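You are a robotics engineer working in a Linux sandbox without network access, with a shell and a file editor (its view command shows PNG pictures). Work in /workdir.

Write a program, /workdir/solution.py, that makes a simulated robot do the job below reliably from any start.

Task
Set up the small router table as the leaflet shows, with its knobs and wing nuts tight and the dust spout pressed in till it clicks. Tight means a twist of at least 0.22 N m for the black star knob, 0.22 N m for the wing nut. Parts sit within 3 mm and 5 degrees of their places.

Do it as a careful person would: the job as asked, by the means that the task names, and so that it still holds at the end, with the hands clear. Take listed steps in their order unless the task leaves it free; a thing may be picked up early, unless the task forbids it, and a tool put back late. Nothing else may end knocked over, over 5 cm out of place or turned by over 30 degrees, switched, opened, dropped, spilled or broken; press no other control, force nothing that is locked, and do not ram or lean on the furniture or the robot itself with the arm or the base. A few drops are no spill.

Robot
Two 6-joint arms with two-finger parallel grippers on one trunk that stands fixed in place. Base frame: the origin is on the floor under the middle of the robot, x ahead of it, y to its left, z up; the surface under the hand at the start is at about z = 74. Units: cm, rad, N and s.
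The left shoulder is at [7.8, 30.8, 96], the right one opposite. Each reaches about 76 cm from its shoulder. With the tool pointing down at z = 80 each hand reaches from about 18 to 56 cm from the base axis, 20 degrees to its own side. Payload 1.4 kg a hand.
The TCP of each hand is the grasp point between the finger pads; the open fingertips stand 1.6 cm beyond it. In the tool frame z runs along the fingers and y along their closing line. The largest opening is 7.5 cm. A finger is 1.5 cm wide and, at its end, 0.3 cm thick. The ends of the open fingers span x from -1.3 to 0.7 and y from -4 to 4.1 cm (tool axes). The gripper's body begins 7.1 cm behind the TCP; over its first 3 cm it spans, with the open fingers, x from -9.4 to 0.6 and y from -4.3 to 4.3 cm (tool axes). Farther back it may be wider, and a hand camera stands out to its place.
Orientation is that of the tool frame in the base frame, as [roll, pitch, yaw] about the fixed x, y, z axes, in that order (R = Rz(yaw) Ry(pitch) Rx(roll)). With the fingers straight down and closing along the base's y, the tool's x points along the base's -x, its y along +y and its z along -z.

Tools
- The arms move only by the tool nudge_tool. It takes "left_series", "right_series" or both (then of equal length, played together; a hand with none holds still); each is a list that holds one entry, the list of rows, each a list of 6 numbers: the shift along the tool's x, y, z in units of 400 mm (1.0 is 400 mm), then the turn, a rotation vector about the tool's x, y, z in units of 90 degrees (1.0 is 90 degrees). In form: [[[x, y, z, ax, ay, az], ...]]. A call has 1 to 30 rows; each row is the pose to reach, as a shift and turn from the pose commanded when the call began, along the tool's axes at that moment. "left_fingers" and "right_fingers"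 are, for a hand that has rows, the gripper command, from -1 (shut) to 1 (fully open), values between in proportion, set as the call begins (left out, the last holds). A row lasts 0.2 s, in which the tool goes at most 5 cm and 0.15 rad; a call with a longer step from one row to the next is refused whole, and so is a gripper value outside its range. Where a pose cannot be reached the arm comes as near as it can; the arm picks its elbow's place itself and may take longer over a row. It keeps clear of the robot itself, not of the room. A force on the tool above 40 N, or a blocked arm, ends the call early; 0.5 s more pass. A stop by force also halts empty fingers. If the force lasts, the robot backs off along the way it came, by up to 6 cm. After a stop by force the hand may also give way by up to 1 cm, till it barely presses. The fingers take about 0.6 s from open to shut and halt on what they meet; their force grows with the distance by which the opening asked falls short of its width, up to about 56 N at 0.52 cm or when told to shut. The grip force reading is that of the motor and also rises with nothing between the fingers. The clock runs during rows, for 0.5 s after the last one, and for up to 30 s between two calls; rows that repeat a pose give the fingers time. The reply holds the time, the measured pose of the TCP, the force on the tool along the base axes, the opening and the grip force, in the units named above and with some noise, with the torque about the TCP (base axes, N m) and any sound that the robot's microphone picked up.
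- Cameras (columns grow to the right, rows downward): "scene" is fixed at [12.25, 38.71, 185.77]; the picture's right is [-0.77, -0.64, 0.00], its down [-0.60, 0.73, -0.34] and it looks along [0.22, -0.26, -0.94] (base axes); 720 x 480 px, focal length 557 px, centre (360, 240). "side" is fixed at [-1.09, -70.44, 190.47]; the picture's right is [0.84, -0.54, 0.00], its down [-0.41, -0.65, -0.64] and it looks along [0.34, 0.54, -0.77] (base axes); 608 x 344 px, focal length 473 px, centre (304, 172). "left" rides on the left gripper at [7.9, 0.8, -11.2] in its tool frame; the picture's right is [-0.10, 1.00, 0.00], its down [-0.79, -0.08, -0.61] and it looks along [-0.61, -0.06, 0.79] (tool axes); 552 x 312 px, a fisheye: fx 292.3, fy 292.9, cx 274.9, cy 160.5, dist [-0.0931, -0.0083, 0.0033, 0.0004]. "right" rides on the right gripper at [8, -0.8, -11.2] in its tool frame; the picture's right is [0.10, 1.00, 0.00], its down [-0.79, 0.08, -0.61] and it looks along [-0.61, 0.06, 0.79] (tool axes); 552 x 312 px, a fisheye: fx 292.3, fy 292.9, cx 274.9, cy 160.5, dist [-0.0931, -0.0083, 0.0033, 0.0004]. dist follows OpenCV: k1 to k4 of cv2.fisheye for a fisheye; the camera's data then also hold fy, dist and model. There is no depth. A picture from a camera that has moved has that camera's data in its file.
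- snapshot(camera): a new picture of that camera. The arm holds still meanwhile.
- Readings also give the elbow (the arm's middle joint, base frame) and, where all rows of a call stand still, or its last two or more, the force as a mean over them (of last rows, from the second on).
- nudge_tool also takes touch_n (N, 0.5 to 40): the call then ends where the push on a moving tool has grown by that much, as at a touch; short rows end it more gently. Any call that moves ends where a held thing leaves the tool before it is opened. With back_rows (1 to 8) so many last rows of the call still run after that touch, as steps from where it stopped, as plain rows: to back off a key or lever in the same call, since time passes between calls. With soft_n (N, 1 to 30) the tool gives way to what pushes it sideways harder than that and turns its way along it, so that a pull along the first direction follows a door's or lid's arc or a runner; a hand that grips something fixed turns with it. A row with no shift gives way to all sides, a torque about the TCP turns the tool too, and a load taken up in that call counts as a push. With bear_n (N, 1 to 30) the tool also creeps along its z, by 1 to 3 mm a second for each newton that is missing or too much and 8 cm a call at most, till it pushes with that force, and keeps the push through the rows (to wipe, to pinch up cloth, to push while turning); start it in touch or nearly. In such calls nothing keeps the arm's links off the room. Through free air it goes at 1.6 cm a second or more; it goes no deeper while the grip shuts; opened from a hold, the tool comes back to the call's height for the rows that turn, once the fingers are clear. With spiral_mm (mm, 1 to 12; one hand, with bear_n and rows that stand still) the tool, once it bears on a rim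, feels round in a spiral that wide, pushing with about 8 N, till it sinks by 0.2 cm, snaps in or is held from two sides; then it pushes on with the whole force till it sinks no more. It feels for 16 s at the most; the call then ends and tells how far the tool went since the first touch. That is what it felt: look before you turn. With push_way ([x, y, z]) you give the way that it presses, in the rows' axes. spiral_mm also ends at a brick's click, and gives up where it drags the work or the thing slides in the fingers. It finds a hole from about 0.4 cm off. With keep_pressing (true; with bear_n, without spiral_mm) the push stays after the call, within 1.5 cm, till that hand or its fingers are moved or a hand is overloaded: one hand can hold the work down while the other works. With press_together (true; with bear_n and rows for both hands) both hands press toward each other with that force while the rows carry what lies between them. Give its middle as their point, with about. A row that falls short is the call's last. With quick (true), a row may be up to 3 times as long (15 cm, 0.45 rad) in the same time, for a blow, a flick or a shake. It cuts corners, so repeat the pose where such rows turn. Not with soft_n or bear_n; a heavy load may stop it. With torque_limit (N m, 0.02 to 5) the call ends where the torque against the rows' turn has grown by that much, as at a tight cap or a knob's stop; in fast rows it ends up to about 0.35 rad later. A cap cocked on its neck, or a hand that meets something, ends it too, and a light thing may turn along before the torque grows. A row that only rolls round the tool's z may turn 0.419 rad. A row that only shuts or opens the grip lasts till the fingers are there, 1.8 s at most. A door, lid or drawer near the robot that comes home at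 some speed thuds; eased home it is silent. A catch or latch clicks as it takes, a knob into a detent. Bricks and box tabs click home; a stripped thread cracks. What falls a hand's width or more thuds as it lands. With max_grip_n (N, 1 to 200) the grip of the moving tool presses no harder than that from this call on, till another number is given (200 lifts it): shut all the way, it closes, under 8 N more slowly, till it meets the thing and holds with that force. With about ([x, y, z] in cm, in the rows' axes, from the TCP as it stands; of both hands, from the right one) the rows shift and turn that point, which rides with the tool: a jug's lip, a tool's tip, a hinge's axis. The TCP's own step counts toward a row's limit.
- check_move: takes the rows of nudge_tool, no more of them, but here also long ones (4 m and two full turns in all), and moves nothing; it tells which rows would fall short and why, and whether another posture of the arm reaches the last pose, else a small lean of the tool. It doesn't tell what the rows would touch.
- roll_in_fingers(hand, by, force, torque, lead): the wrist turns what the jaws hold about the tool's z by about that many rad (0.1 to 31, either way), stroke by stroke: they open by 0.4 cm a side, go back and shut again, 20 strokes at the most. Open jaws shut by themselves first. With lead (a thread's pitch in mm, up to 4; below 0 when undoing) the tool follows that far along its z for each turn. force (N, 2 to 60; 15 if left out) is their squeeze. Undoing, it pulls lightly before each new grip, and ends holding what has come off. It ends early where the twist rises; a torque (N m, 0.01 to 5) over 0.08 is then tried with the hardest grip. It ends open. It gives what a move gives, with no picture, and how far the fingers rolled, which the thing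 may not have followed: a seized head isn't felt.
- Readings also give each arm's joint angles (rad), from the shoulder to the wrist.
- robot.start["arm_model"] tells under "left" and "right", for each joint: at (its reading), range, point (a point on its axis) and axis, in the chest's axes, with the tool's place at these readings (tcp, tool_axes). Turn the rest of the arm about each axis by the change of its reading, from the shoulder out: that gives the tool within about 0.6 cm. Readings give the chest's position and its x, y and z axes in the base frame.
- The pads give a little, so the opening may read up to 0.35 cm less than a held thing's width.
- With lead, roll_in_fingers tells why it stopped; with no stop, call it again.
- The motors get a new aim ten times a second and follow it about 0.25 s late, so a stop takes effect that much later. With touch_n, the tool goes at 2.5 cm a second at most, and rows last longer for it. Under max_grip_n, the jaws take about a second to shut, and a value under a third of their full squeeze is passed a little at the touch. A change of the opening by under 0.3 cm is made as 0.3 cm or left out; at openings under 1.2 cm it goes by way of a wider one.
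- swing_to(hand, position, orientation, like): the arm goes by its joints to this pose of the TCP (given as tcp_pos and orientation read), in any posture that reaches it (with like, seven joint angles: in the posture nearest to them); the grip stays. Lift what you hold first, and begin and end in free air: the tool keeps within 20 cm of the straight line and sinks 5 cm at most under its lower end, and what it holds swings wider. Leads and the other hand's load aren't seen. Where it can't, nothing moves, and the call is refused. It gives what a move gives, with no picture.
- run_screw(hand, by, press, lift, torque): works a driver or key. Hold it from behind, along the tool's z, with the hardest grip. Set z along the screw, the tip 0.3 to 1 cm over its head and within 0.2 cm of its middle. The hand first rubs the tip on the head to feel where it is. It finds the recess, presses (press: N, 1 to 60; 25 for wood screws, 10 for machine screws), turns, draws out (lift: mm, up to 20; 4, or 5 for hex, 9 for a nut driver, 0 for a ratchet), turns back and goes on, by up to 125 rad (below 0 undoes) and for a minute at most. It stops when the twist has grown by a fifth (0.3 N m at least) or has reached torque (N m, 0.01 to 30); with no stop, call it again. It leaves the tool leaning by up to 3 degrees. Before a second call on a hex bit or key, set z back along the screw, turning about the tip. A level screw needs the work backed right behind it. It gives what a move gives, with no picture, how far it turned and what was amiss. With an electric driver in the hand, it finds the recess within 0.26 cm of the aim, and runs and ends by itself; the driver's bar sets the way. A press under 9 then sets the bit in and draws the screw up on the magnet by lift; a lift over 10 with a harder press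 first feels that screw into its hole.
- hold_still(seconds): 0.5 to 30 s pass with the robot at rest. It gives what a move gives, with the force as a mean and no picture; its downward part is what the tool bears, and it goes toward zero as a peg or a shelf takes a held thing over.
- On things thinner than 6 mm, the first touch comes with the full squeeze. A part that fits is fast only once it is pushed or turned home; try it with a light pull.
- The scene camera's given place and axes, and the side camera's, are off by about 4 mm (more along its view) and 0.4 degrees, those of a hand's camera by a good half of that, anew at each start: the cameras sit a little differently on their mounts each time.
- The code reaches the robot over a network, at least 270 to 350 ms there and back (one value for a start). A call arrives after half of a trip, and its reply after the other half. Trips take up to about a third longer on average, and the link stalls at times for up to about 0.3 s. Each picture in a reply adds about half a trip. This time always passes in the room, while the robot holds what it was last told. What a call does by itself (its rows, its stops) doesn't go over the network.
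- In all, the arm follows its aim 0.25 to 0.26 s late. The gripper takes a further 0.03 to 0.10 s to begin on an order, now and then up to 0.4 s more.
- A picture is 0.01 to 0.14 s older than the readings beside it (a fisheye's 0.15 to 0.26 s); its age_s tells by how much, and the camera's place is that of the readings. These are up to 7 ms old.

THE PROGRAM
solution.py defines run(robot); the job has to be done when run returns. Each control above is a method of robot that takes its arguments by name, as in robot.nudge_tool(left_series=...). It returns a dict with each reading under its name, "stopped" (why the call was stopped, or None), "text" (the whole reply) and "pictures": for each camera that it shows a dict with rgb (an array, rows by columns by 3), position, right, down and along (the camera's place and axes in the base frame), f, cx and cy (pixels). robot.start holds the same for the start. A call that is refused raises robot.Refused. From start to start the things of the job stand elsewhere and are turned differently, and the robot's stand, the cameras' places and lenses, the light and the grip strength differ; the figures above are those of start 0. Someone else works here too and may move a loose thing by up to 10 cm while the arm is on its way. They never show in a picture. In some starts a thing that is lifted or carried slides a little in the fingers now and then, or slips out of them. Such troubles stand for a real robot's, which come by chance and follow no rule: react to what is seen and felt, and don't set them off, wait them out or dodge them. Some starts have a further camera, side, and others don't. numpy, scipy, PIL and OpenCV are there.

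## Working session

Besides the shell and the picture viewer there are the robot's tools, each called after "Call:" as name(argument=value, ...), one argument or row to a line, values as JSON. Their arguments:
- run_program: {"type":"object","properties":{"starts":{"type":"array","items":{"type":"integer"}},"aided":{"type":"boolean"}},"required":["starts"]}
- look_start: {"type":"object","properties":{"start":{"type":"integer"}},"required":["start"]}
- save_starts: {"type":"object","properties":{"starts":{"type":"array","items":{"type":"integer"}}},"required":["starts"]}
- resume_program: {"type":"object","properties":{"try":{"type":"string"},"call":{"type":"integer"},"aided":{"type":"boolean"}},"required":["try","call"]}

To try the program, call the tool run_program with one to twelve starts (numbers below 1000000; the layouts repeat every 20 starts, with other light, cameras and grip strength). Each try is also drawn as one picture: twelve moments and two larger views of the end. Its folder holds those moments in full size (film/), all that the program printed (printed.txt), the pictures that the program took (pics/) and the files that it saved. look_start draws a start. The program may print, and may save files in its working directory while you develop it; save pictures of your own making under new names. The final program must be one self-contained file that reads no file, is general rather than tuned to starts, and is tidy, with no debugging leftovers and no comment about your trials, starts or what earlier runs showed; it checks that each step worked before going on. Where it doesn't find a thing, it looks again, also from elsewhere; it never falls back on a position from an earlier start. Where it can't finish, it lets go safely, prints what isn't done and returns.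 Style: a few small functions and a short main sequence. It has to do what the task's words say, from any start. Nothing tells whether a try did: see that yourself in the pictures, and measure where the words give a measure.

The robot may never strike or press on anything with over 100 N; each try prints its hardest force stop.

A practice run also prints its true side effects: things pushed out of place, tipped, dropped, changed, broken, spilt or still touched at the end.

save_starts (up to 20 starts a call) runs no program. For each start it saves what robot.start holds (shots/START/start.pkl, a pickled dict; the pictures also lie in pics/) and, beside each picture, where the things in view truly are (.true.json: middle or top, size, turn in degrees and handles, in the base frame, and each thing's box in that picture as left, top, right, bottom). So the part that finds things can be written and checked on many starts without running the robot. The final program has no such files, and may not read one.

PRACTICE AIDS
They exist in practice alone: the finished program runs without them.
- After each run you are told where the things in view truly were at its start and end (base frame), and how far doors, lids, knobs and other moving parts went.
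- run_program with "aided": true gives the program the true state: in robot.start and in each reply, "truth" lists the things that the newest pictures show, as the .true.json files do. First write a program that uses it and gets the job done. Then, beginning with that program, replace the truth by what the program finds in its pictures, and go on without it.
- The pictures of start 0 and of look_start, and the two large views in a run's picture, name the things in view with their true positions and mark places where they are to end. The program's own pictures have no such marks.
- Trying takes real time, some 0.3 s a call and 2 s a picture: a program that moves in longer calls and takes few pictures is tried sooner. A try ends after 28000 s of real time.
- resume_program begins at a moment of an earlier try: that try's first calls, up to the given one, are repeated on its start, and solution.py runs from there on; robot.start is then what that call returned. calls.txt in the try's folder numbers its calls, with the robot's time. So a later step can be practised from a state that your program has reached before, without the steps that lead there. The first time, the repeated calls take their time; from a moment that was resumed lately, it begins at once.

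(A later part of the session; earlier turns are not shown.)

```bash
cd /workdir && ls && wc -l src/*
```

```text
ba.py
body.py
build.py
cam.py
cams6.pkl
colours.pkl
dev_arm.py
dev_head.py
devlib.py
dry.pkl
dry.py
e1.py
e2.py
e3.py
ed.py
kin.py
lib.py
main.py
models_dev.py
pics
plot.py
runs
shots
solution.py
src
src_old
start0
sv.py
t1.py
t10.py
t11.py
t12.py
t13.py
t14.py
t15.py
t16.py
t17.py
t18.py
t19.py
t2.py
t20.py
t21.py
t22.py
t23.py
t3.py
t4.py
t5.py
t6.py
t7.py
t8.py
t9.py
tablefits.pkl
tablefits2.pkl
v1.py
v2.py
v3.py
v4.py
v5.py
view
views6.pkl
   87 src/a_geo.py
  137 src/b_body.py
  111 src/c_cam.py
   49 src/d_kin.py
  137 src/e_arm.py
   88 src/f_kinds.py
   78 src/g_find.py
  171 src/h_plan.py
  164 src/i_see.py
  219 src/j_hand.py
  201 src/k_job.py
 1442 total
```

```bash
cd /workdir && cat src/a_geo.py src/b_body.py src/c_cam.py
```

```text
"""Sets up the small router table. Units are cm, rad and N; a pose is a 4 x 4 matrix."""
from collections import Counter
from contextlib import suppress

import cv2
import numpy as np
from numpy import pi
from numpy.linalg import inv, norm
from scipy.optimize import least_squares
from scipy.spatial import ConvexHull
from scipy.spatial.transform import Rotation

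BENCH, TOP = 74.0, 82.2  # heights of the bench and of the router table's top
X, Y, Z = np.eye(3)


# ---------------------------------------------------------------- poses

def shift(x=0, y=0, z=0):
    T = np.tile(np.eye(4), np.broadcast(x, y, z).shape + (1, 1))
    T[..., 0, 3], T[..., 1, 3], T[..., 2, 3] = x, y, z
    return T


def turn(axis, angle=1.0):
    v = np.asarray(angle, float)[..., None] * axis
    T = np.tile(np.eye(4), v.shape[:-1] + (1, 1))
    T[..., :3, :3] = Rotation.from_rotvec(v.reshape(-1, 3)).as_matrix().reshape(v.shape + (3,))
    return T


def pose(position, rotation):
    T = shift(*position)
    T[:3, :3] = rotation.as_matrix()
    return T


def at(T, points):
    return np.asarray(points, float) @ T[..., :3, :3].swapaxes(-1, -2) + (T[..., None, :3, 3] if T.ndim > 2 else T[:3, 3])


def moved(T, step):
    """T shifted by step[:3] and turned about its own origin by step[3:]."""
    return shift(*(T[:3, 3] + step[:3])) @ turn(step[3:]) @ shift(*-T[:3, 3]) @ T


def between(A, B):
    return np.r_[B[:3, 3] - A[:3, 3], Rotation.from_matrix(B[:3, :3] @ A[:3, :3].T).as_rotvec()]


def level(T, like):
    """T with the height and the slant of another pose."""
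    R = T[:3, :3] @ like[:3, :3].T
    U = turn(Z, np.arctan2(R[1, 0] - R[0, 1], R[0, 0] + R[1, 1])) @ like
    U[:2, 3] = T[:2, 3]
    return U


def slid(T, ray, rise):
    """T moved along a line of sight, so that it rises by so much."""
    return shift(*ray * rise / ray[2]) @ T


def combinations(*ranges):
    return [grid.ravel() for grid in np.meshgrid(*ranges)]


def unit(v):
    return v / (norm(v, axis=-1, keepdims=True) + 1e-12)


def ring(r, x=0, y=0, n=20):
    a = np.arange(n) * 2 * pi / n
    return np.c_[x + r * np.cos(a), y + r * np.sin(a)]


def oblong(x0, x1, y0, y1):
    return np.array([[x0, y0], [x1, y0], [x1, y1], [x0, y1]], float)


def inside(outline, points):
    """How far the points lie within a convex outline on the bench."""
    sides = ConvexHull(outline).equations
    return -(points[..., :2] @ sides[:, :2].T + sides[:, 2]).max(-1)


DOWN = turn(Y, pi)


# ---------------------------------------------------------------- shapes

class Body:
    """A shape: its edges (place, tangent, the normals of both faces, rounded or not), the patches that bear
    its colour, and its convex solids, by their planes and by their corners."""

    def __init__(self, step):
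        self.step, self.edges, self.patches, self.solids, self.corners = step, np.zeros((0, 13)), [], [], []

    def edge(self, a, b, n1, n2, T, rounded=False):
        n = max(1, round(norm(b - a) / self.step))
        places = at(T, a + (b - a) * ((np.arange(n) + .5) / n)[:, None])
        rest = np.r_[(np.array([unit(b - a), n1, n2]) @ T[:3, :3].T).ravel(), rounded]
        self.edges = np.vstack([self.edges, np.c_[places, np.tile(rest, (n, 1))]])

    def solid(self, points):
        self.solids.append(np.unique(ConvexHull(points).equations.round(5), axis=0))
        self.corners.append(np.array(points, float))
        return self

    def prism(self, outline, z0, z1, T=np.eye(4)):
        A = np.c_[outline, np.zeros(len(outline))]
        B = np.roll(A, -1, 0)
        normals = unit(np.cross(B - A, Z))
        for a, b, n, before in zip(A, B, normals, np.roll(normals, 1, 0)):
            self.edge(a + Z * z1, b + Z * z1, Z, n, T)
            self.edge(a + Z * z0, b + Z * z0, -Z, n, T)
            self.edge(a + Z * z0, a + Z * z1, n, before, T, n @ before > .8)
        self.patches.append(at(T, np.vstack([A + Z * z0, A + Z * z1])))
        return self.solid(self.patches[-1])

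    def mark(self, outline, z, T=np.eye(4)):
        A = np.c_[outline, np.full(len(outline), z)]
        for a, b in zip(A, np.roll(A, -1, 0)):
            self.edge(a, b, Z, Z, T)
        self.patches.append(at(T, A))
        return self

    def joined(self, other, T):
        """This shape together with another one at pose T."""
        both, E = Body(self.step), other.edges
        turned = (E[:, 3:12].reshape(-1, 3) @ T[:3, :3].T).reshape(-1, 9)
        both.edges = np.vstack([self.edges, np.c_[at(T, E[:, :3]), turned, E[:, 12]]])
        both.patches, both.solids = self.patches, self.solids + [planes @ inv(T) for planes in other.solids]
        both.corners = self.corners + [at(T, corners) for corners in other.corners]
        return both

    def on_bench(self, T):
        """The pose T, raised or lowered onto the bench."""
        return shift(z=BENCH - self.floor(T)) @ T

    def floor(self, T):
        return at(T, np.vstack(self.corners))[..., 2].min(-1)

    def middle(self, T):
        points = np.vstack(self.patches)
        return T[..., :3, :3] @ (points.min(0) + points.max(0)) / 2 + T[..., :3, 3]

    def gaps(self, points, radii):
        """How far these balls are from the shape, up to 4 cm."""
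        gaps = np.full(len(points), 4.)
        for planes, corners in zip(self.solids, self.corners):
            near = np.flatnonzero(norm(points - corners.mean(0), axis=1) < norm(np.ptp(corners, axis=0)) / 2 + radii + 4)
            gaps[near] = np.minimum(gaps[near], (points[near] @ planes[:, :3].T + planes[:, 3]).max(1) - radii[near])
        return gaps

    def hides(self, eye, points, slack):
        """Which points lie in or behind the shape, shrunk by slack, as seen from eye."""
        hidden = np.zeros(len(points), bool)
        for planes in self.solids:
            rate = (points - eye) @ planes[:, :3].T + 1e-9
            t = -(planes[:, :3] @ eye + planes[:, 3] + slack) / rate
            hidden |= np.where(rate < 0, t, 0).max(1) < np.where(rate > 0, t, 1).min(1).clip(None, 1)
        return hidden


def table_shape():
    body = Body(.5).mark(oblong(-16, 16, -11, 11), 0).mark(ring(2.57, 0, .4, 40), 0).mark(ring(1.25, 0, .4), 0)
    body.solid([(x, y, z) for x in (-16, 16) for y in (-11, 11) for z in (-8.2, 0)])
    for side in (-1, 1):
        body.mark(ring(.38, -12.5, -3.2 + 1.4 * side, 12), 0)
        body.prism(ring(.4, 11 * side, 7.15, 12), 0, 2.7).prism(ring(.27, 3.5 * side, -7.68, 12), 0, 3)
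    return body


def fence_shape():
    body = Body(.5).prism(oblong(-15, 15, -3.3, 4.7), 0, 1.2).prism(oblong(-15, 15, -4.7, -3.3), 0, 4.8)
    body.prism(oblong(-3, 3, -3.3, 2.7), 1.2, 3.6).mark(ring(1.48, 0, -.1), 3.6)
    for side in (-1, 1):
        body.mark(ring(.4, 11 * side, 1.9, 12), 1.2).mark(ring(.28, 2.5 * side, -4, 12), 4.8)
    return body


def board_shape(outline, y):
    return Body(.4).prism(np.array(outline), 0, 1.2).mark(ring(.34, -3.5, y, 12), 1.2).mark(ring(.34, 3.5, y, 12), 1.2)


def knob_shape():
    body = Body(.3).prism(ring(1, n=36) * (1.95 - .18 * np.cos(np.arange(36) * pi / 3))[:, None], 1.32, 2.34)
    body.solids[0][:, 3] += .2  # the hull would hide the hollows between the lobes
    return body.prism(ring(.97), 0, 1.32)


def nut_shape():
    wing = np.array([[.6, .2], [1.25, .53], [1.8, 1.4], [1.8, 1.9], [1.33, 2.17], [.6, 1]])
    body = Body(.2).prism(ring(.62, n=12), 0, .95)
    return body.prism(wing, -.08, .08, turn(X, pi / 2)).prism(wing, -.08, .08, turn(Z, pi) @ turn(X, pi / 2))


def guard_shape():
    shield = np.vstack([[[3.5, .6], [-3.5, .6]], ring(1.3, -2.2, -.7, 16)[8:13], np.roll(ring(1.3, 2.2, -.7, 16), -1, 0)[11:]])
    body = Body(.3).prism(oblong(-3.5, 3.5, .6, 2), 1.2, 3.6).prism(shield, 1.25, 1.5)
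    return body.prism(ring(.24, -2.5, 1.3, 12), 0, 1.2).prism(ring(.24, 2.5, 1.3, 12), 0, 1.2)


def block_shape():
    body = Body(.3).prism(oblong(-1.4, 1.4, -2.4, 2.4), 1.2, 3.6)
    return body.prism(ring(.32, 0, -1.4, 12), 0, 1.2).prism(ring(.32, 0, 1.4, 12), 0, 1.2)


def leaflet_shape():
    body = Body(1).mark(oblong(-21, 21, 0, 30.6), 0, shift(0, -9.6, 9) @ turn(X, pi / 3))
    return body.solid([(x, y, z) for x in (-22.3, 22.3) for y, z in ((-9.6, 0), (10, 0), (5.7, 35.5), (-9.6, 9))])


SHAPES = dict(
    leaflet=leaflet_shape(),
    trunk=Body(9).prism(oblong(-20, 17.5, -45, 45), 78, 87).prism(ring(8, 6, 30, 8), 87, 99).prism(ring(8, 6, -30, 8), 87, 99),
    stud=Body(.5).prism(ring(.3), 0, 1.3), stores=Body(9).prism(oblong(10, 90, 0, 30), 0, 14),
    rack=Body(.5).prism(oblong(-8.4, 8.4, -3.4, 3.4), 0, 1.2),
    table=table_shape(), fence=fence_shape(), knob=knob_shape(), nut=nut_shape(), guard=guard_shape(), block=block_shape(),
    riser=board_shape(oblong(-5.5, 5.5, -1.8, 1.8), 0),
    featherboard=board_shape([[-5.5, -2.8], [5.5, -2.8], [5.5, .4], [4.2, 2.8], [-5.2, 2.8], [-4, .4], [-5.5, .4]], -1.2),
    washer=Body(.3).prism(ring(1.2, n=28), 0, .8).mark(ring(.44, n=12), .8),
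    spout=Body(.3).prism(ring(1.45), 0, 1.2).prism(ring(2), 1.2, 1.6).prism(ring(1.7), 1.6, 5.2))


# ---------------------------------------------------------------- pictures

class View:
    """A picture, its lens and the camera's pose T (right, down, along)."""

    def __init__(self, picture):
        axes = np.array([picture['right'], picture['down'], picture['along']]).T
        self.T = pose(picture['position'], Rotation.from_matrix(axes))
        self.f = np.array([picture['f'], picture.get('fy', picture['f'])])
        self.c, self.k = np.array([picture['cx'], picture['cy']]), picture.get('dist')
        self.rgb = cv2.GaussianBlur(picture['rgb'].astype('f4'), (0, 0), .7)
        v, u = np.indices(self.rgb.shape[:2])
        self.free = (np.hypot(u - self.c[0], v - self.c[1]) < .92 * self.f[0]) | (self.k is None)

    def bend(self, a):
        return a * np.polyval([*self.k[::-1], 1], a * a)

    def pixel(self, points):
        v = (points - self.T[:3, 3]) @ self.T[:3, :3]
        r = norm(v[..., :2], axis=-1, keepdims=True) + 1e-9
        a = np.arctan2(r, v[..., 2:]).clip(0, 1.5)
        return v[..., :2] / r * (np.tan(a) if self.k is None else self.bend(a)) * self.f + self.c

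    def shows(self, points):
        return sample(self.free.astype('u1'), self.pixel(points), cv2.INTER_NEAREST) > 0

    def blank(self, body, T, margin=1):
        """Leaves a body's picture out of the view."""
        mask = np.zeros(self.free.shape, 'u1')
        for corners in body.corners:
            outline = at(T, np.linspace(corners[:, None], corners, 5).reshape(-1, 3))
            outline = outline[(outline - self.T[:3, 3]) @ self.T[:3, 2] > 1]
            if len(outline):
                cv2.fillConvexPoly(mask, cv2.convexHull(self.pixel(outline).astype('i4')), 1)
        self.free = self.free & (cv2.dilate(mask, np.ones((2 * margin + 1,) * 2)) == 0)

    def edges(self, body, T, others):
        """The body's edges that can be seen here, past the other (body, pose) pairs."""
        eye, E = at(inv(T), self.T[:3, 3]), body.edges
        sight = unit(eye - E[:, :3])
        low, high = np.sort([(E[:, 6:9] * sight).sum(1), (E[:, 9:12] * sight).sum(1)], 0)
        E = E[np.where(E[:, 12], (low < 0) & (high > 0), (high > .12) & ((low < 0) | (low > .12)))]
        E = E[self.shows(at(T, E[:, :3])) & ~body.hides(eye, E[:, :3], .04)]
        for other, U in others:
            E = E[~other.hides(at(inv(U), self.T[:3, 3]), at(inv(U) @ T, E[:, :3]), -.12)]
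        return E

    def across(self, E, T):
        """The edges' places, their pixels and the directions across them in the picture."""
        points = at(T, E[:, :3])
        uv = self.pixel(points)
        along = self.pixel(points + .01 * E[:, 3:6] @ T[:3, :3].T) - uv
        return points, uv, unit(along[:, ::-1] * [1, -1])


def sample(image, uv, how=cv2.INTER_LINEAR):
    flat = uv.reshape(-1, 2).astype('f4')
    padded = np.resize(flat, (len(flat) // 999 + 1, 999, 2))
    out = cv2.remap(image, padded, None, how).reshape(-1, *image.shape[2:])
    return out[:len(flat)].reshape(uv.shape[:-1] + image.shape[2:])


def edge_offsets(view, uv, across, reach):
    """How many pixels across each predicted edge the nearest real one lies, and how clear that is."""
    t = np.arange(-round(5 * reach) - 3, round(5 * reach) + 4) / 2
    line = sample(view.rgb, uv[:, None] + t[:, None] * across[:, None])
    slope = norm(line[:, 2:] - line[:, :-2], axis=2)
    a, b, c, t = slope[:, :-2], slope[:, 1:-1], slope[:, 2:], t[2:-2]
    peak = np.arange(len(uv)), (np.sqrt(b) * (b >= a) * (b > c) * np.exp(-.5 * (t / reach) ** 2)).argmax(1)
    a, b, c = a[peak], b[peak], c[peak]
    fraction = ((a - c) / np.minimum(a - 2 * b + c, -1e-6)).clip(-1, 1) / 4
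    faint = np.minimum(5 + .08 * line.mean((1, 2)), 12)
    return t[peak[1]] + fraction, (b / faint - .35).clip(0, 1) * (b >= a) * (b > c)


def refine(view, body, T, trust, others=(), prior=None, reaches=(4, 3, 2, 1.5, 1, 1)):
    """Fits the body's edges to the picture. Gives the pose, the share of edges met and the fit's information."""
    prior = T if prior is None else prior
    for reach in reaches:
        E = view.edges(body, T, others)
        if len(E) < 8:
            return T, 0, trust
        points, uv, across = view.across(E, T)
        offset, clear = edge_offsets(view, uv, across, reach)
        A = np.stack([((view.pixel(points + .01 * e) - uv) * across).sum(1) / .01 for e in (X, Y, Z)], 1)
        A, step = np.c_[A, np.cross(points - T[:3, 3], A)], np.zeros(6)
        for _ in range(4):
            weighted = A.T * clear / (1 + (2 * (offset - A @ step) / reach) ** 2) ** 2
            step = np.linalg.solve(weighted @ A + trust, weighted @ offset - trust @ between(prior, T))
        T = moved(T, step)
    return T, (clear * (abs(offset - A @ step) < .8)).mean(), weighted @ A + trust


def within(*spread):
    """The information of a pose that is known to within these shifts and turns."""
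    return np.diag(1 / np.square(spread))


def jiggle(view, body, T, spread, others=()):
    """The pose near T whose edges meet most contrast; the turns are about the camera."""
    soft, rng, eye = cv2.GaussianBlur(view.rgb, (0, 0), 2), np.random.default_rng(0), view.T[:3, 3]
    E = view.edges(body, T, others)
    across = view.across(E, T)[2]
    for scale in (1, .5, .25):
        steps = rng.normal(size=(800, 6)) * spread * scale * (np.arange(800) > 0)[:, None]
        poses = shift(*(eye + steps[:, :3]).T) @ turn(steps[:, 3:]) @ shift(*-eye) @ T
        uv = view.pixel(at(poses, E[:, :3]))
        T = poses[np.minimum(norm(sample(soft, uv + 2 * across) - sample(soft, uv - 2 * across), axis=2), 80).sum(1).argmax()]
    return T
```

```bash
cd /workdir && cat src/d_kin.py src/e_arm.py src/f_kinds.py
```

```text
# ---------------------------------------------------------------- the arms

UPPER, FORE, KINK, WRIST = 26.4, 25.22, .2404, 7.39
TOOL = shift(4.4, 0, 16.63)
LOW, HIGH = np.array([-2.5, -1.5, .25, -1.53, -1.53, -2.05]), np.array([2.5, 2.05, 3.05, 1.53, 1.53, 2.05])
PLAY = np.array([1.5, 1.5, .7, 2, 2.2, 1.2]) / 1000


def links(q):
    """The frames of the shoulder, the elbow, the wrist and the hand, from the arm's foot."""
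    q = np.moveaxis(q, -1, 0)
    shoulder = turn(Z, q[0]) @ shift(2, 0, 0) @ turn(Y, q[1])
    elbow = shoulder @ shift(z=UPPER) @ turn(Y, q[2] - KINK)
    wrist = elbow @ shift(z=FORE) @ turn(Y, q[3] + KINK)
    return shoulder, elbow, wrist, wrist @ shift(z=WRIST) @ turn(X, q[4]) @ turn(Z, q[5]) @ TOOL


def joints(T):
    """The joint angles that put the hand at T; beyond its reach the elbow's angle falls below KINK."""
    x, y, z = np.moveaxis((T @ inv(TOOL))[..., :3, 3], -1, 0)
    R = np.moveaxis(turn(Z, -np.arctan2(y, x)) @ T, (-2, -1), (0, 1))
    pitch = np.arctan2(R[0, 2], R[2, 2]) % (2 * pi)
    r, z = np.hypot(x, y) - 2 - WRIST * np.sin(pitch), z - WRIST * np.cos(pitch)
    cos = (r * r + z * z - UPPER ** 2 - FORE ** 2) / (2 * UPPER * FORE)
    bend = np.arccos(cos.clip(-1, 1))
    shoulder = np.arctan2(r, z) - np.arctan2(FORE * np.sin(bend), UPPER + FORE * np.cos(bend))
    elbow = bend + KINK - (cos - 1).clip(0)
    return np.stack([np.arctan2(y, x), shoulder, elbow, pitch - shoulder - elbow,
                     -np.arcsin(R[1, 2].clip(-1, 1)), np.arctan2(R[1, 0], R[1, 1])], -1)


def gripper(width):
    """The fingers at this opening and the gripper's body, in the hand's frame."""
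    sections = [(1.6, -1.2, .3), (-1, -2.3, .7), (-5, -6, 2.3), (-7.1, -9.4, 2.3)]  # z, back edge, thickness
    body = Body(1).solid([(x, y, z) for x in (-9.4, .9) for y in (-4.3, 4.3) for z in (-7.1, -10)])
    for side in (-1, 1):
        for pair in zip(sections, sections[1:]):
            body.solid([(x, side * (width / 2 + y), z) for z, back, thick in pair for x in (back, .75) for y in (0, thick)])
    return body


def gripper_balls(width):
    """Balls (x, y, z, radius) that fill the fingers, the gripper's body, its camera and the wrist."""
    rows = [(1.45, -1.2, .15), (.6, -1.6, .22), (-.7, -2.2, .35), (-2.2, -3.5, .6), (-4, -5.4, .95), (-6, -8.6, 1.15)]
    fingers = [(x, side * (width / 2 + r), z, r) for z, back, r in rows for x in np.linspace(back + r, .7 - r, 3) for side in (-1, 1)]
    body = [(x, y, -9, 2.2) for x in (-7.8, -4.4, -1) for y in (-2.7, 0, 2.7)]
    return np.array(fingers + body + [(-4.4, 0, -13, 4.2), (-4.4, 0, -19, 4.2), (3.5, 0, -14, 2), (8, 0, -11.5, 1.7)])


class Trouble(Exception):
    """Something that keeps a step from being done as planned."""


class Arm:
    """An arm and what is known of its errors: six joint offsets, the foot's shift and tilt, the camera's mount."""
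    STIFFNESS = np.array([80, 80, 80, 10, 10, 10]) * 100  # N cm per rad

    def __init__(self, robot, name):
        self.robot, self.name, start = robot, name, robot.start
        self.foot = shift(*np.add(start['chest position'], [*start['arm_model'][name]['point'][0][:2], 0]))
        self.error = np.r_[.005, .01, .005, np.zeros(7), -.012, np.zeros(7)]
        self.known = within(.012, .01, .015, .05, .035, .04, 1.5, .8, .35, .004, .007, .001, *[.25] * 3, *[.004] * 3)
        self.read(start)
        self.mount = inv(self.foot @ links(self.q)[3]) @ View(start['pictures'][name]).T
        self.aim, self.load, self.held, self.spurned = self.q, np.zeros(6), None, []
        self.field = self.view(start, np.eye(4), 7.5)

    def read(self, reply):
        T = pose(reply[self.name + '_tcp_pos'], Rotation.from_euler('xyz', reply[self.name + '_orientation']))
        self.q, self.width, self.reply = joints(inv(self.foot) @ T), reply[self.name + '_width'], reply

    def angles(self):
        return self.q - PLAY * np.tanh((self.aim - self.q) / .004)

    def base(self):
        return moved(self.foot, self.error[6:12])

    def hand(self):
        """Where the hand truly is."""
        return self.base() @ links(self.angles() + self.error[:6])[3]

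    def camera(self):
        return self.hand() @ moved(self.mount, self.error[12:])

    def solve(self, T):
        return joints(inv(self.base()) @ T) - self.error[:6]

    def distance(self, points):
        return norm(points[..., :2] - self.base()[:2, 3], axis=-1)

    def bearing(self, point):
        return np.arctan2(*(point - self.foot[:3, 3])[1::-1])

    def dislike(self, q):
        """A cost for postures like those in which something went wrong."""
        return sum(2 * np.exp(-3 * ((q - other) ** 2).sum(-1)) for other in self.spurned)

    def view(self, reply, hand, width):
        """The picture from the hand's camera, with its true pose and with the gripper masked out."""
        view = View(reply['pictures'][self.name])
        view.T, view.free[-70:, 150:-130] = hand @ moved(self.mount, self.error[12:]), False
        view.blank(gripper(width), hand, 3)
        return view

    def look(self):
        return self.view(self.robot.snapshot(camera=self.name), self.hand(), self.width)

    def learn(self, view, seen, trust, T, doubt):
        """Updates the errors from a thing that the view puts at seen, and that is at T within doubt."""
        weight = np.linalg.cholesky(inv(inv(trust) / 4 + inv(within(*np.hypot(doubt, [.08] * 3 + [.003] * 3))))).T
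        before, prior, sight = self.error, np.linalg.cholesky(self.known).T, inv(view.T) @ seen

        def misses(error):
            self.error = error
            return np.r_[prior @ (error - before), weight @ between(T, self.camera() @ sight)]
        fit = least_squares(misses, before, x_scale=np.diag(self.known) ** -.5)
        log('learn', self.name, round(fit.cost, 1), between(T, seen) * [10, 10, 10, 1e3, 1e3, 1e3])  #dev
        self.error, self.known = (fit.x, fit.jac.T @ fit.jac) if fit.cost < 20 else (before, self.known)
        view.T = self.camera()
        return view.T @ sight

    def settle(self):
        """Makes the measured pose the commanded one."""
        T, self.aim = self.foot @ links(self.q)[3], self.q
        with suppress(self.robot.Refused):
            self.read(self.robot.swing_to(hand=self.name, position=T[:3, 3].tolist(),
                                          orientation=Rotation.from_matrix(T[:3, :3]).as_euler('xyz').tolist()))

    def send(self, aims, opening=None, **options):
        """Commands these joint angles, a row each."""
        aims = np.vstack([self.aim, np.clip(aims, LOW, HIGH)])
        hands = links(aims)[3]
        counts = [int(max(norm(d[:3]) / 4.4, norm(d[3:]) / .13, abs(change).max() / .13)) + 1
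                  for d, change in zip(map(between, hands, hands[1:]), np.diff(aims, axis=0))]
        aims = np.vstack([np.linspace(a, b, n + 1)[1:] for a, b, n in zip(aims, aims[1:], counts)])
        if opening is not None:
            options[self.name + '_fingers'] = min(opening / 3.75 - 1, 1)
        for part in np.array_split(aims, (len(aims) + 29) // 30):
            rows = [(between(np.eye(4), T) / np.repeat([40, pi / 2], 3)).tolist() for T in inv(links(self.aim)[3]) @ links(part)[3]]
            try:
                self.read(self.robot.nudge_tool(**{self.name + '_series': [rows]}, **options))
            except self.robot.Refused as refusal:
                raise Trouble(str(refusal))
            self.aim, reply = part[-1], self.reply
            record(self)  #dev
            if reply['stopped'] or any('out of reach' in key for key in reply):
                log('STOP', {k: v for k, v in reply.items() if k != 'text' and isinstance(v, str)}, rd(self))  #dev
                self.settle()
                raise Trouble(f'the {self.name} arm was stopped')

    def jacobian(self, q):
        hands = links(q + np.vstack([np.zeros(6), 1e-5 * np.eye(6)]))[3]
        return np.array([between(hands[0], T) for T in hands[1:]]).T / 1e-5

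    def follow(self, path, push=0, rest=1, **options):
        """Takes the joints along a path, leading them by their friction and by their give under a load."""
        last, way, aims = self.angles(), np.zeros(6), []
        for q in path:
            moving = abs(q - last) > .001
            way, last = np.where(moving, np.sign(q - last), way), np.where(moving, q, last)
            out = links(q)[2][:2, 3] @ [np.cos(q[0]), np.sin(q[0])] - 24
            up, down = np.array([[6, 17 + .5 * out, 15, 24, 16, 16], [6, 22 + .8 * out, 21, 23, 16, 16]]) / 1000 + PLAY
            give = (self.load + push) @ self.jacobian(q) / self.STIFFNESS
            aims.append(q + (up - down) / 2 + way * (up + down) / 2 + give)
        self.send(aims + aims[-1:] * rest, **options)
        log('   follow', self.name, len(path), 'miss', between(self.base() @ links(path[-1] + self.error[:6])[3], self.hand()) * [10, 10, 10, 1e3, 1e3, 1e3])  #dev

    def line(self, T, speed=3, **options):
        """Moves the hand straight to T, at about so many cm a row."""
        start = self.hand()
        step = between(start, T)
        shares = eased(max(norm(step[:3]), 30 * norm(step[3:])) / speed)
        self.follow(self.solve(np.array([moved(start, step * share) for share in shares])), **options)

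    def grip(self, opening):
        try:
            self.send([self.aim] * 2, opening)
        except Trouble:  # the arm sprang back as the fingers let go
            self.send([self.aim] * 2, opening)


def eased(rows):
    t = np.linspace(0, 1, int(1.5 * rows) + 3)[1:]
    return t * t * (3 - 2 * t)


# ---------------------------------------------------------------- the things of the job

class Kind:
    """A kind of thing: its colour, its turns that change nothing, the ways it can lie (the usual ones first),
    where to grip it, how far it slides home, and how far the tool may lean for that."""

    def __init__(self, colour, symmetry, rests=((X, 0),), usual=1, grips=(), travel=0, lean=.8, weight=0):
        self.colour, self.spins = np.array(colour), turn(Z, np.arange(symmetry) * 2 * pi / symmetry)
        self.rests, self.usual = [turn(*rest) for rest in rests], usual
        self.grips, self.travel, self.lean, self.weight = grips, travel, lean, weight

    def lying(self, rest, step):
        """The poses in which it lies in this way, turned in steps of this angle."""
        return turn(Z, np.arange(0, 6.28 / (len(self.spins) if abs(rest[2, 2]) > .999 else 1), step)) @ rest


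# A colour is log(red / green), log(blue / green) and log(green), less the bench's, then how far each may stray.
# A grip is its middle (x, y, z), the direction in which the fingers close, its width and how poor it is.
WHITE, BLACK = (.23, .16, .8, .13, .15, .5), (.22, .18, -.6, .12, .15, .65)
KINDS = dict(
    table=Kind(WHITE, 1), leaflet=Kind((.25, .05, .7, .16, .25, .55), 1), rack=Kind((.45, -.1, .05, .18, .22, .4), 2),
    stud=Kind(WHITE, 24, grips=[(0, 0, .6, 0, .6, 0)]),
    fence=Kind((.29, -.1, .55, .13, .2, .65), 1, travel=2.7, weight=2.5,
               grips=[(0, -.8, 2.5, 0, 6, 0), (0, -4, 4.45, pi / 2, 1.4, .6), *((x, -4, 3.3, pi / 2, 1.4, 1.5) for x in (-5, 5))]),
    washer=Kind(WHITE, 24, grips=[(0, 0, .4, 0, 2.4, 0)], travel=1.5),
    knob=Kind(BLACK, 6, [(X, 0), (X, pi), (X, 1)], grips=[(0, 0, 1.8, 0, 3.6, 0)], travel=.7, lean=.3),
    spout=Kind(BLACK, 24, [(Y, 0), (Y, 1.65), (Y, pi)], 2, [(0, 0, 3.2, pi / 2, 3.4, 0)], travel=1.2, lean=.2),
    riser=Kind((.46, -.15, .45, .16, .22, .45), 2, grips=[(0, 0, .6, pi / 2, 3.6, 0)], travel=3),
    featherboard=Kind((.42, -.9, .5, .25, .6, .6), 1, grips=[(0, 0, .6, pi / 2, 5.6, 0)], travel=1.8),
    nut=Kind((.23, .13, .1, .13, .2, 1.4), 2, [(X, 0), (X, pi / 2)], 2, [(0, 0, 1.6, 0, 3.6, 0)], travel=.7, lean=.3),
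    guard=Kind((.8, -.65, 0, .28, .6, .7), 1, [(X, .37), (X, -pi / 2), (X, 2.46)], travel=1.2,
               grips=[(x, 1.3, 2.7, pi / 2, 1.4, abs(x) / 9) for x in (-2.2, 0, 2.2)]),
    block=Kind((1, .08, -.3, .45, .22, .7), 2, [(Y, 0), (Y, pi / 2), (Y, .8), (Y, pi), (X, pi / 2)], 3, travel=1.2,
               grips=[(0, 0, 2.5, 0, 2.8, 0), (0, 0, 2.5, pi / 2, 4.8, .1)]))

FENCE = shift(0, 5.25, 0)
STEPS = [('fence', FENCE), ('washer', shift(11, 7.15, 1.2)), ('washer', shift(-11, 7.15, 1.2)),
         ('knob', shift(11, 7.15, 2)), ('knob', shift(-11, 7.15, 2)), ('spout', FENCE @ shift(0, -.1, 2.4)),
         ('riser', shift(0, -7.68, 0)), ('featherboard', shift(0, -6.48, 1.2)),
         ('nut', shift(3.5, -7.68, 2.4)), ('nut', shift(-3.5, -7.68, 2.4)),
         ('guard', FENCE @ shift(0, -5.3, 3.6)), ('block', shift(-12.5, -3.2, -1.2))]
THREADS = dict(knob=.125, nut=.08)  # their pitches
STUDS = np.array([(3.5, -7.68, 1.4), (-3.5, -7.68, 1.4), (11, 7.15, 1.3), (-11, 7.15, 1.3)])


class Thing:
    """Something on the bench or, with T in the hand's frame, in a hand. The score tells how clearly it was seen."""

    def __init__(self, name, T, score=1):
        self.name, self.T, self.score, self.body, self.kind = name, T, score, SHAPES[name], KINDS.get(name)

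    def middle(self):
        return self.body.middle(self.T)

    def gaps(self, points, radii=0):
        flat = at(inv(self.T), points.reshape(-1, 3))
        return self.body.gaps(flat, np.broadcast_to(radii, points.shape[:-1]).ravel()).reshape(points.shape[:-1])


class Shop:
    """The arms, the steps still to do and all that is known to be about."""

    def __init__(self, robot):
        self.robot, self.arms, self.steps = robot, [Arm(robot, 'left'), Arm(robot, 'right')], list(STEPS)
        self.things, self.table, self.bench, self.cameras = [Thing('trunk', np.eye(4))], None, None, {}

    def others(self, *these):
        return [thing for thing in self.things if thing not in these]

    def named(self, *names):
        return [thing for thing in self.things if thing.name in names]

    def loose(self):
        return self.named(*dict(STEPS))

    def lacking(self):
        wanted = Counter(['rack'] + [name for name, _ in self.steps])
        return list((wanted - Counter(thing.name for thing in self.things)).elements())

    def nearest(self, point):
        return min(self.arms, key=lambda arm: arm.distance(point))

    def cover(self, thing):
        """What may hide the thing in a picture."""
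        held = [(arm.held.body, arm.hand() @ arm.held.T) for arm in self.arms if arm.held and arm.held is not thing]
        return held + [(other.body, other.T) for other in self.others(thing) if other.kind]
```

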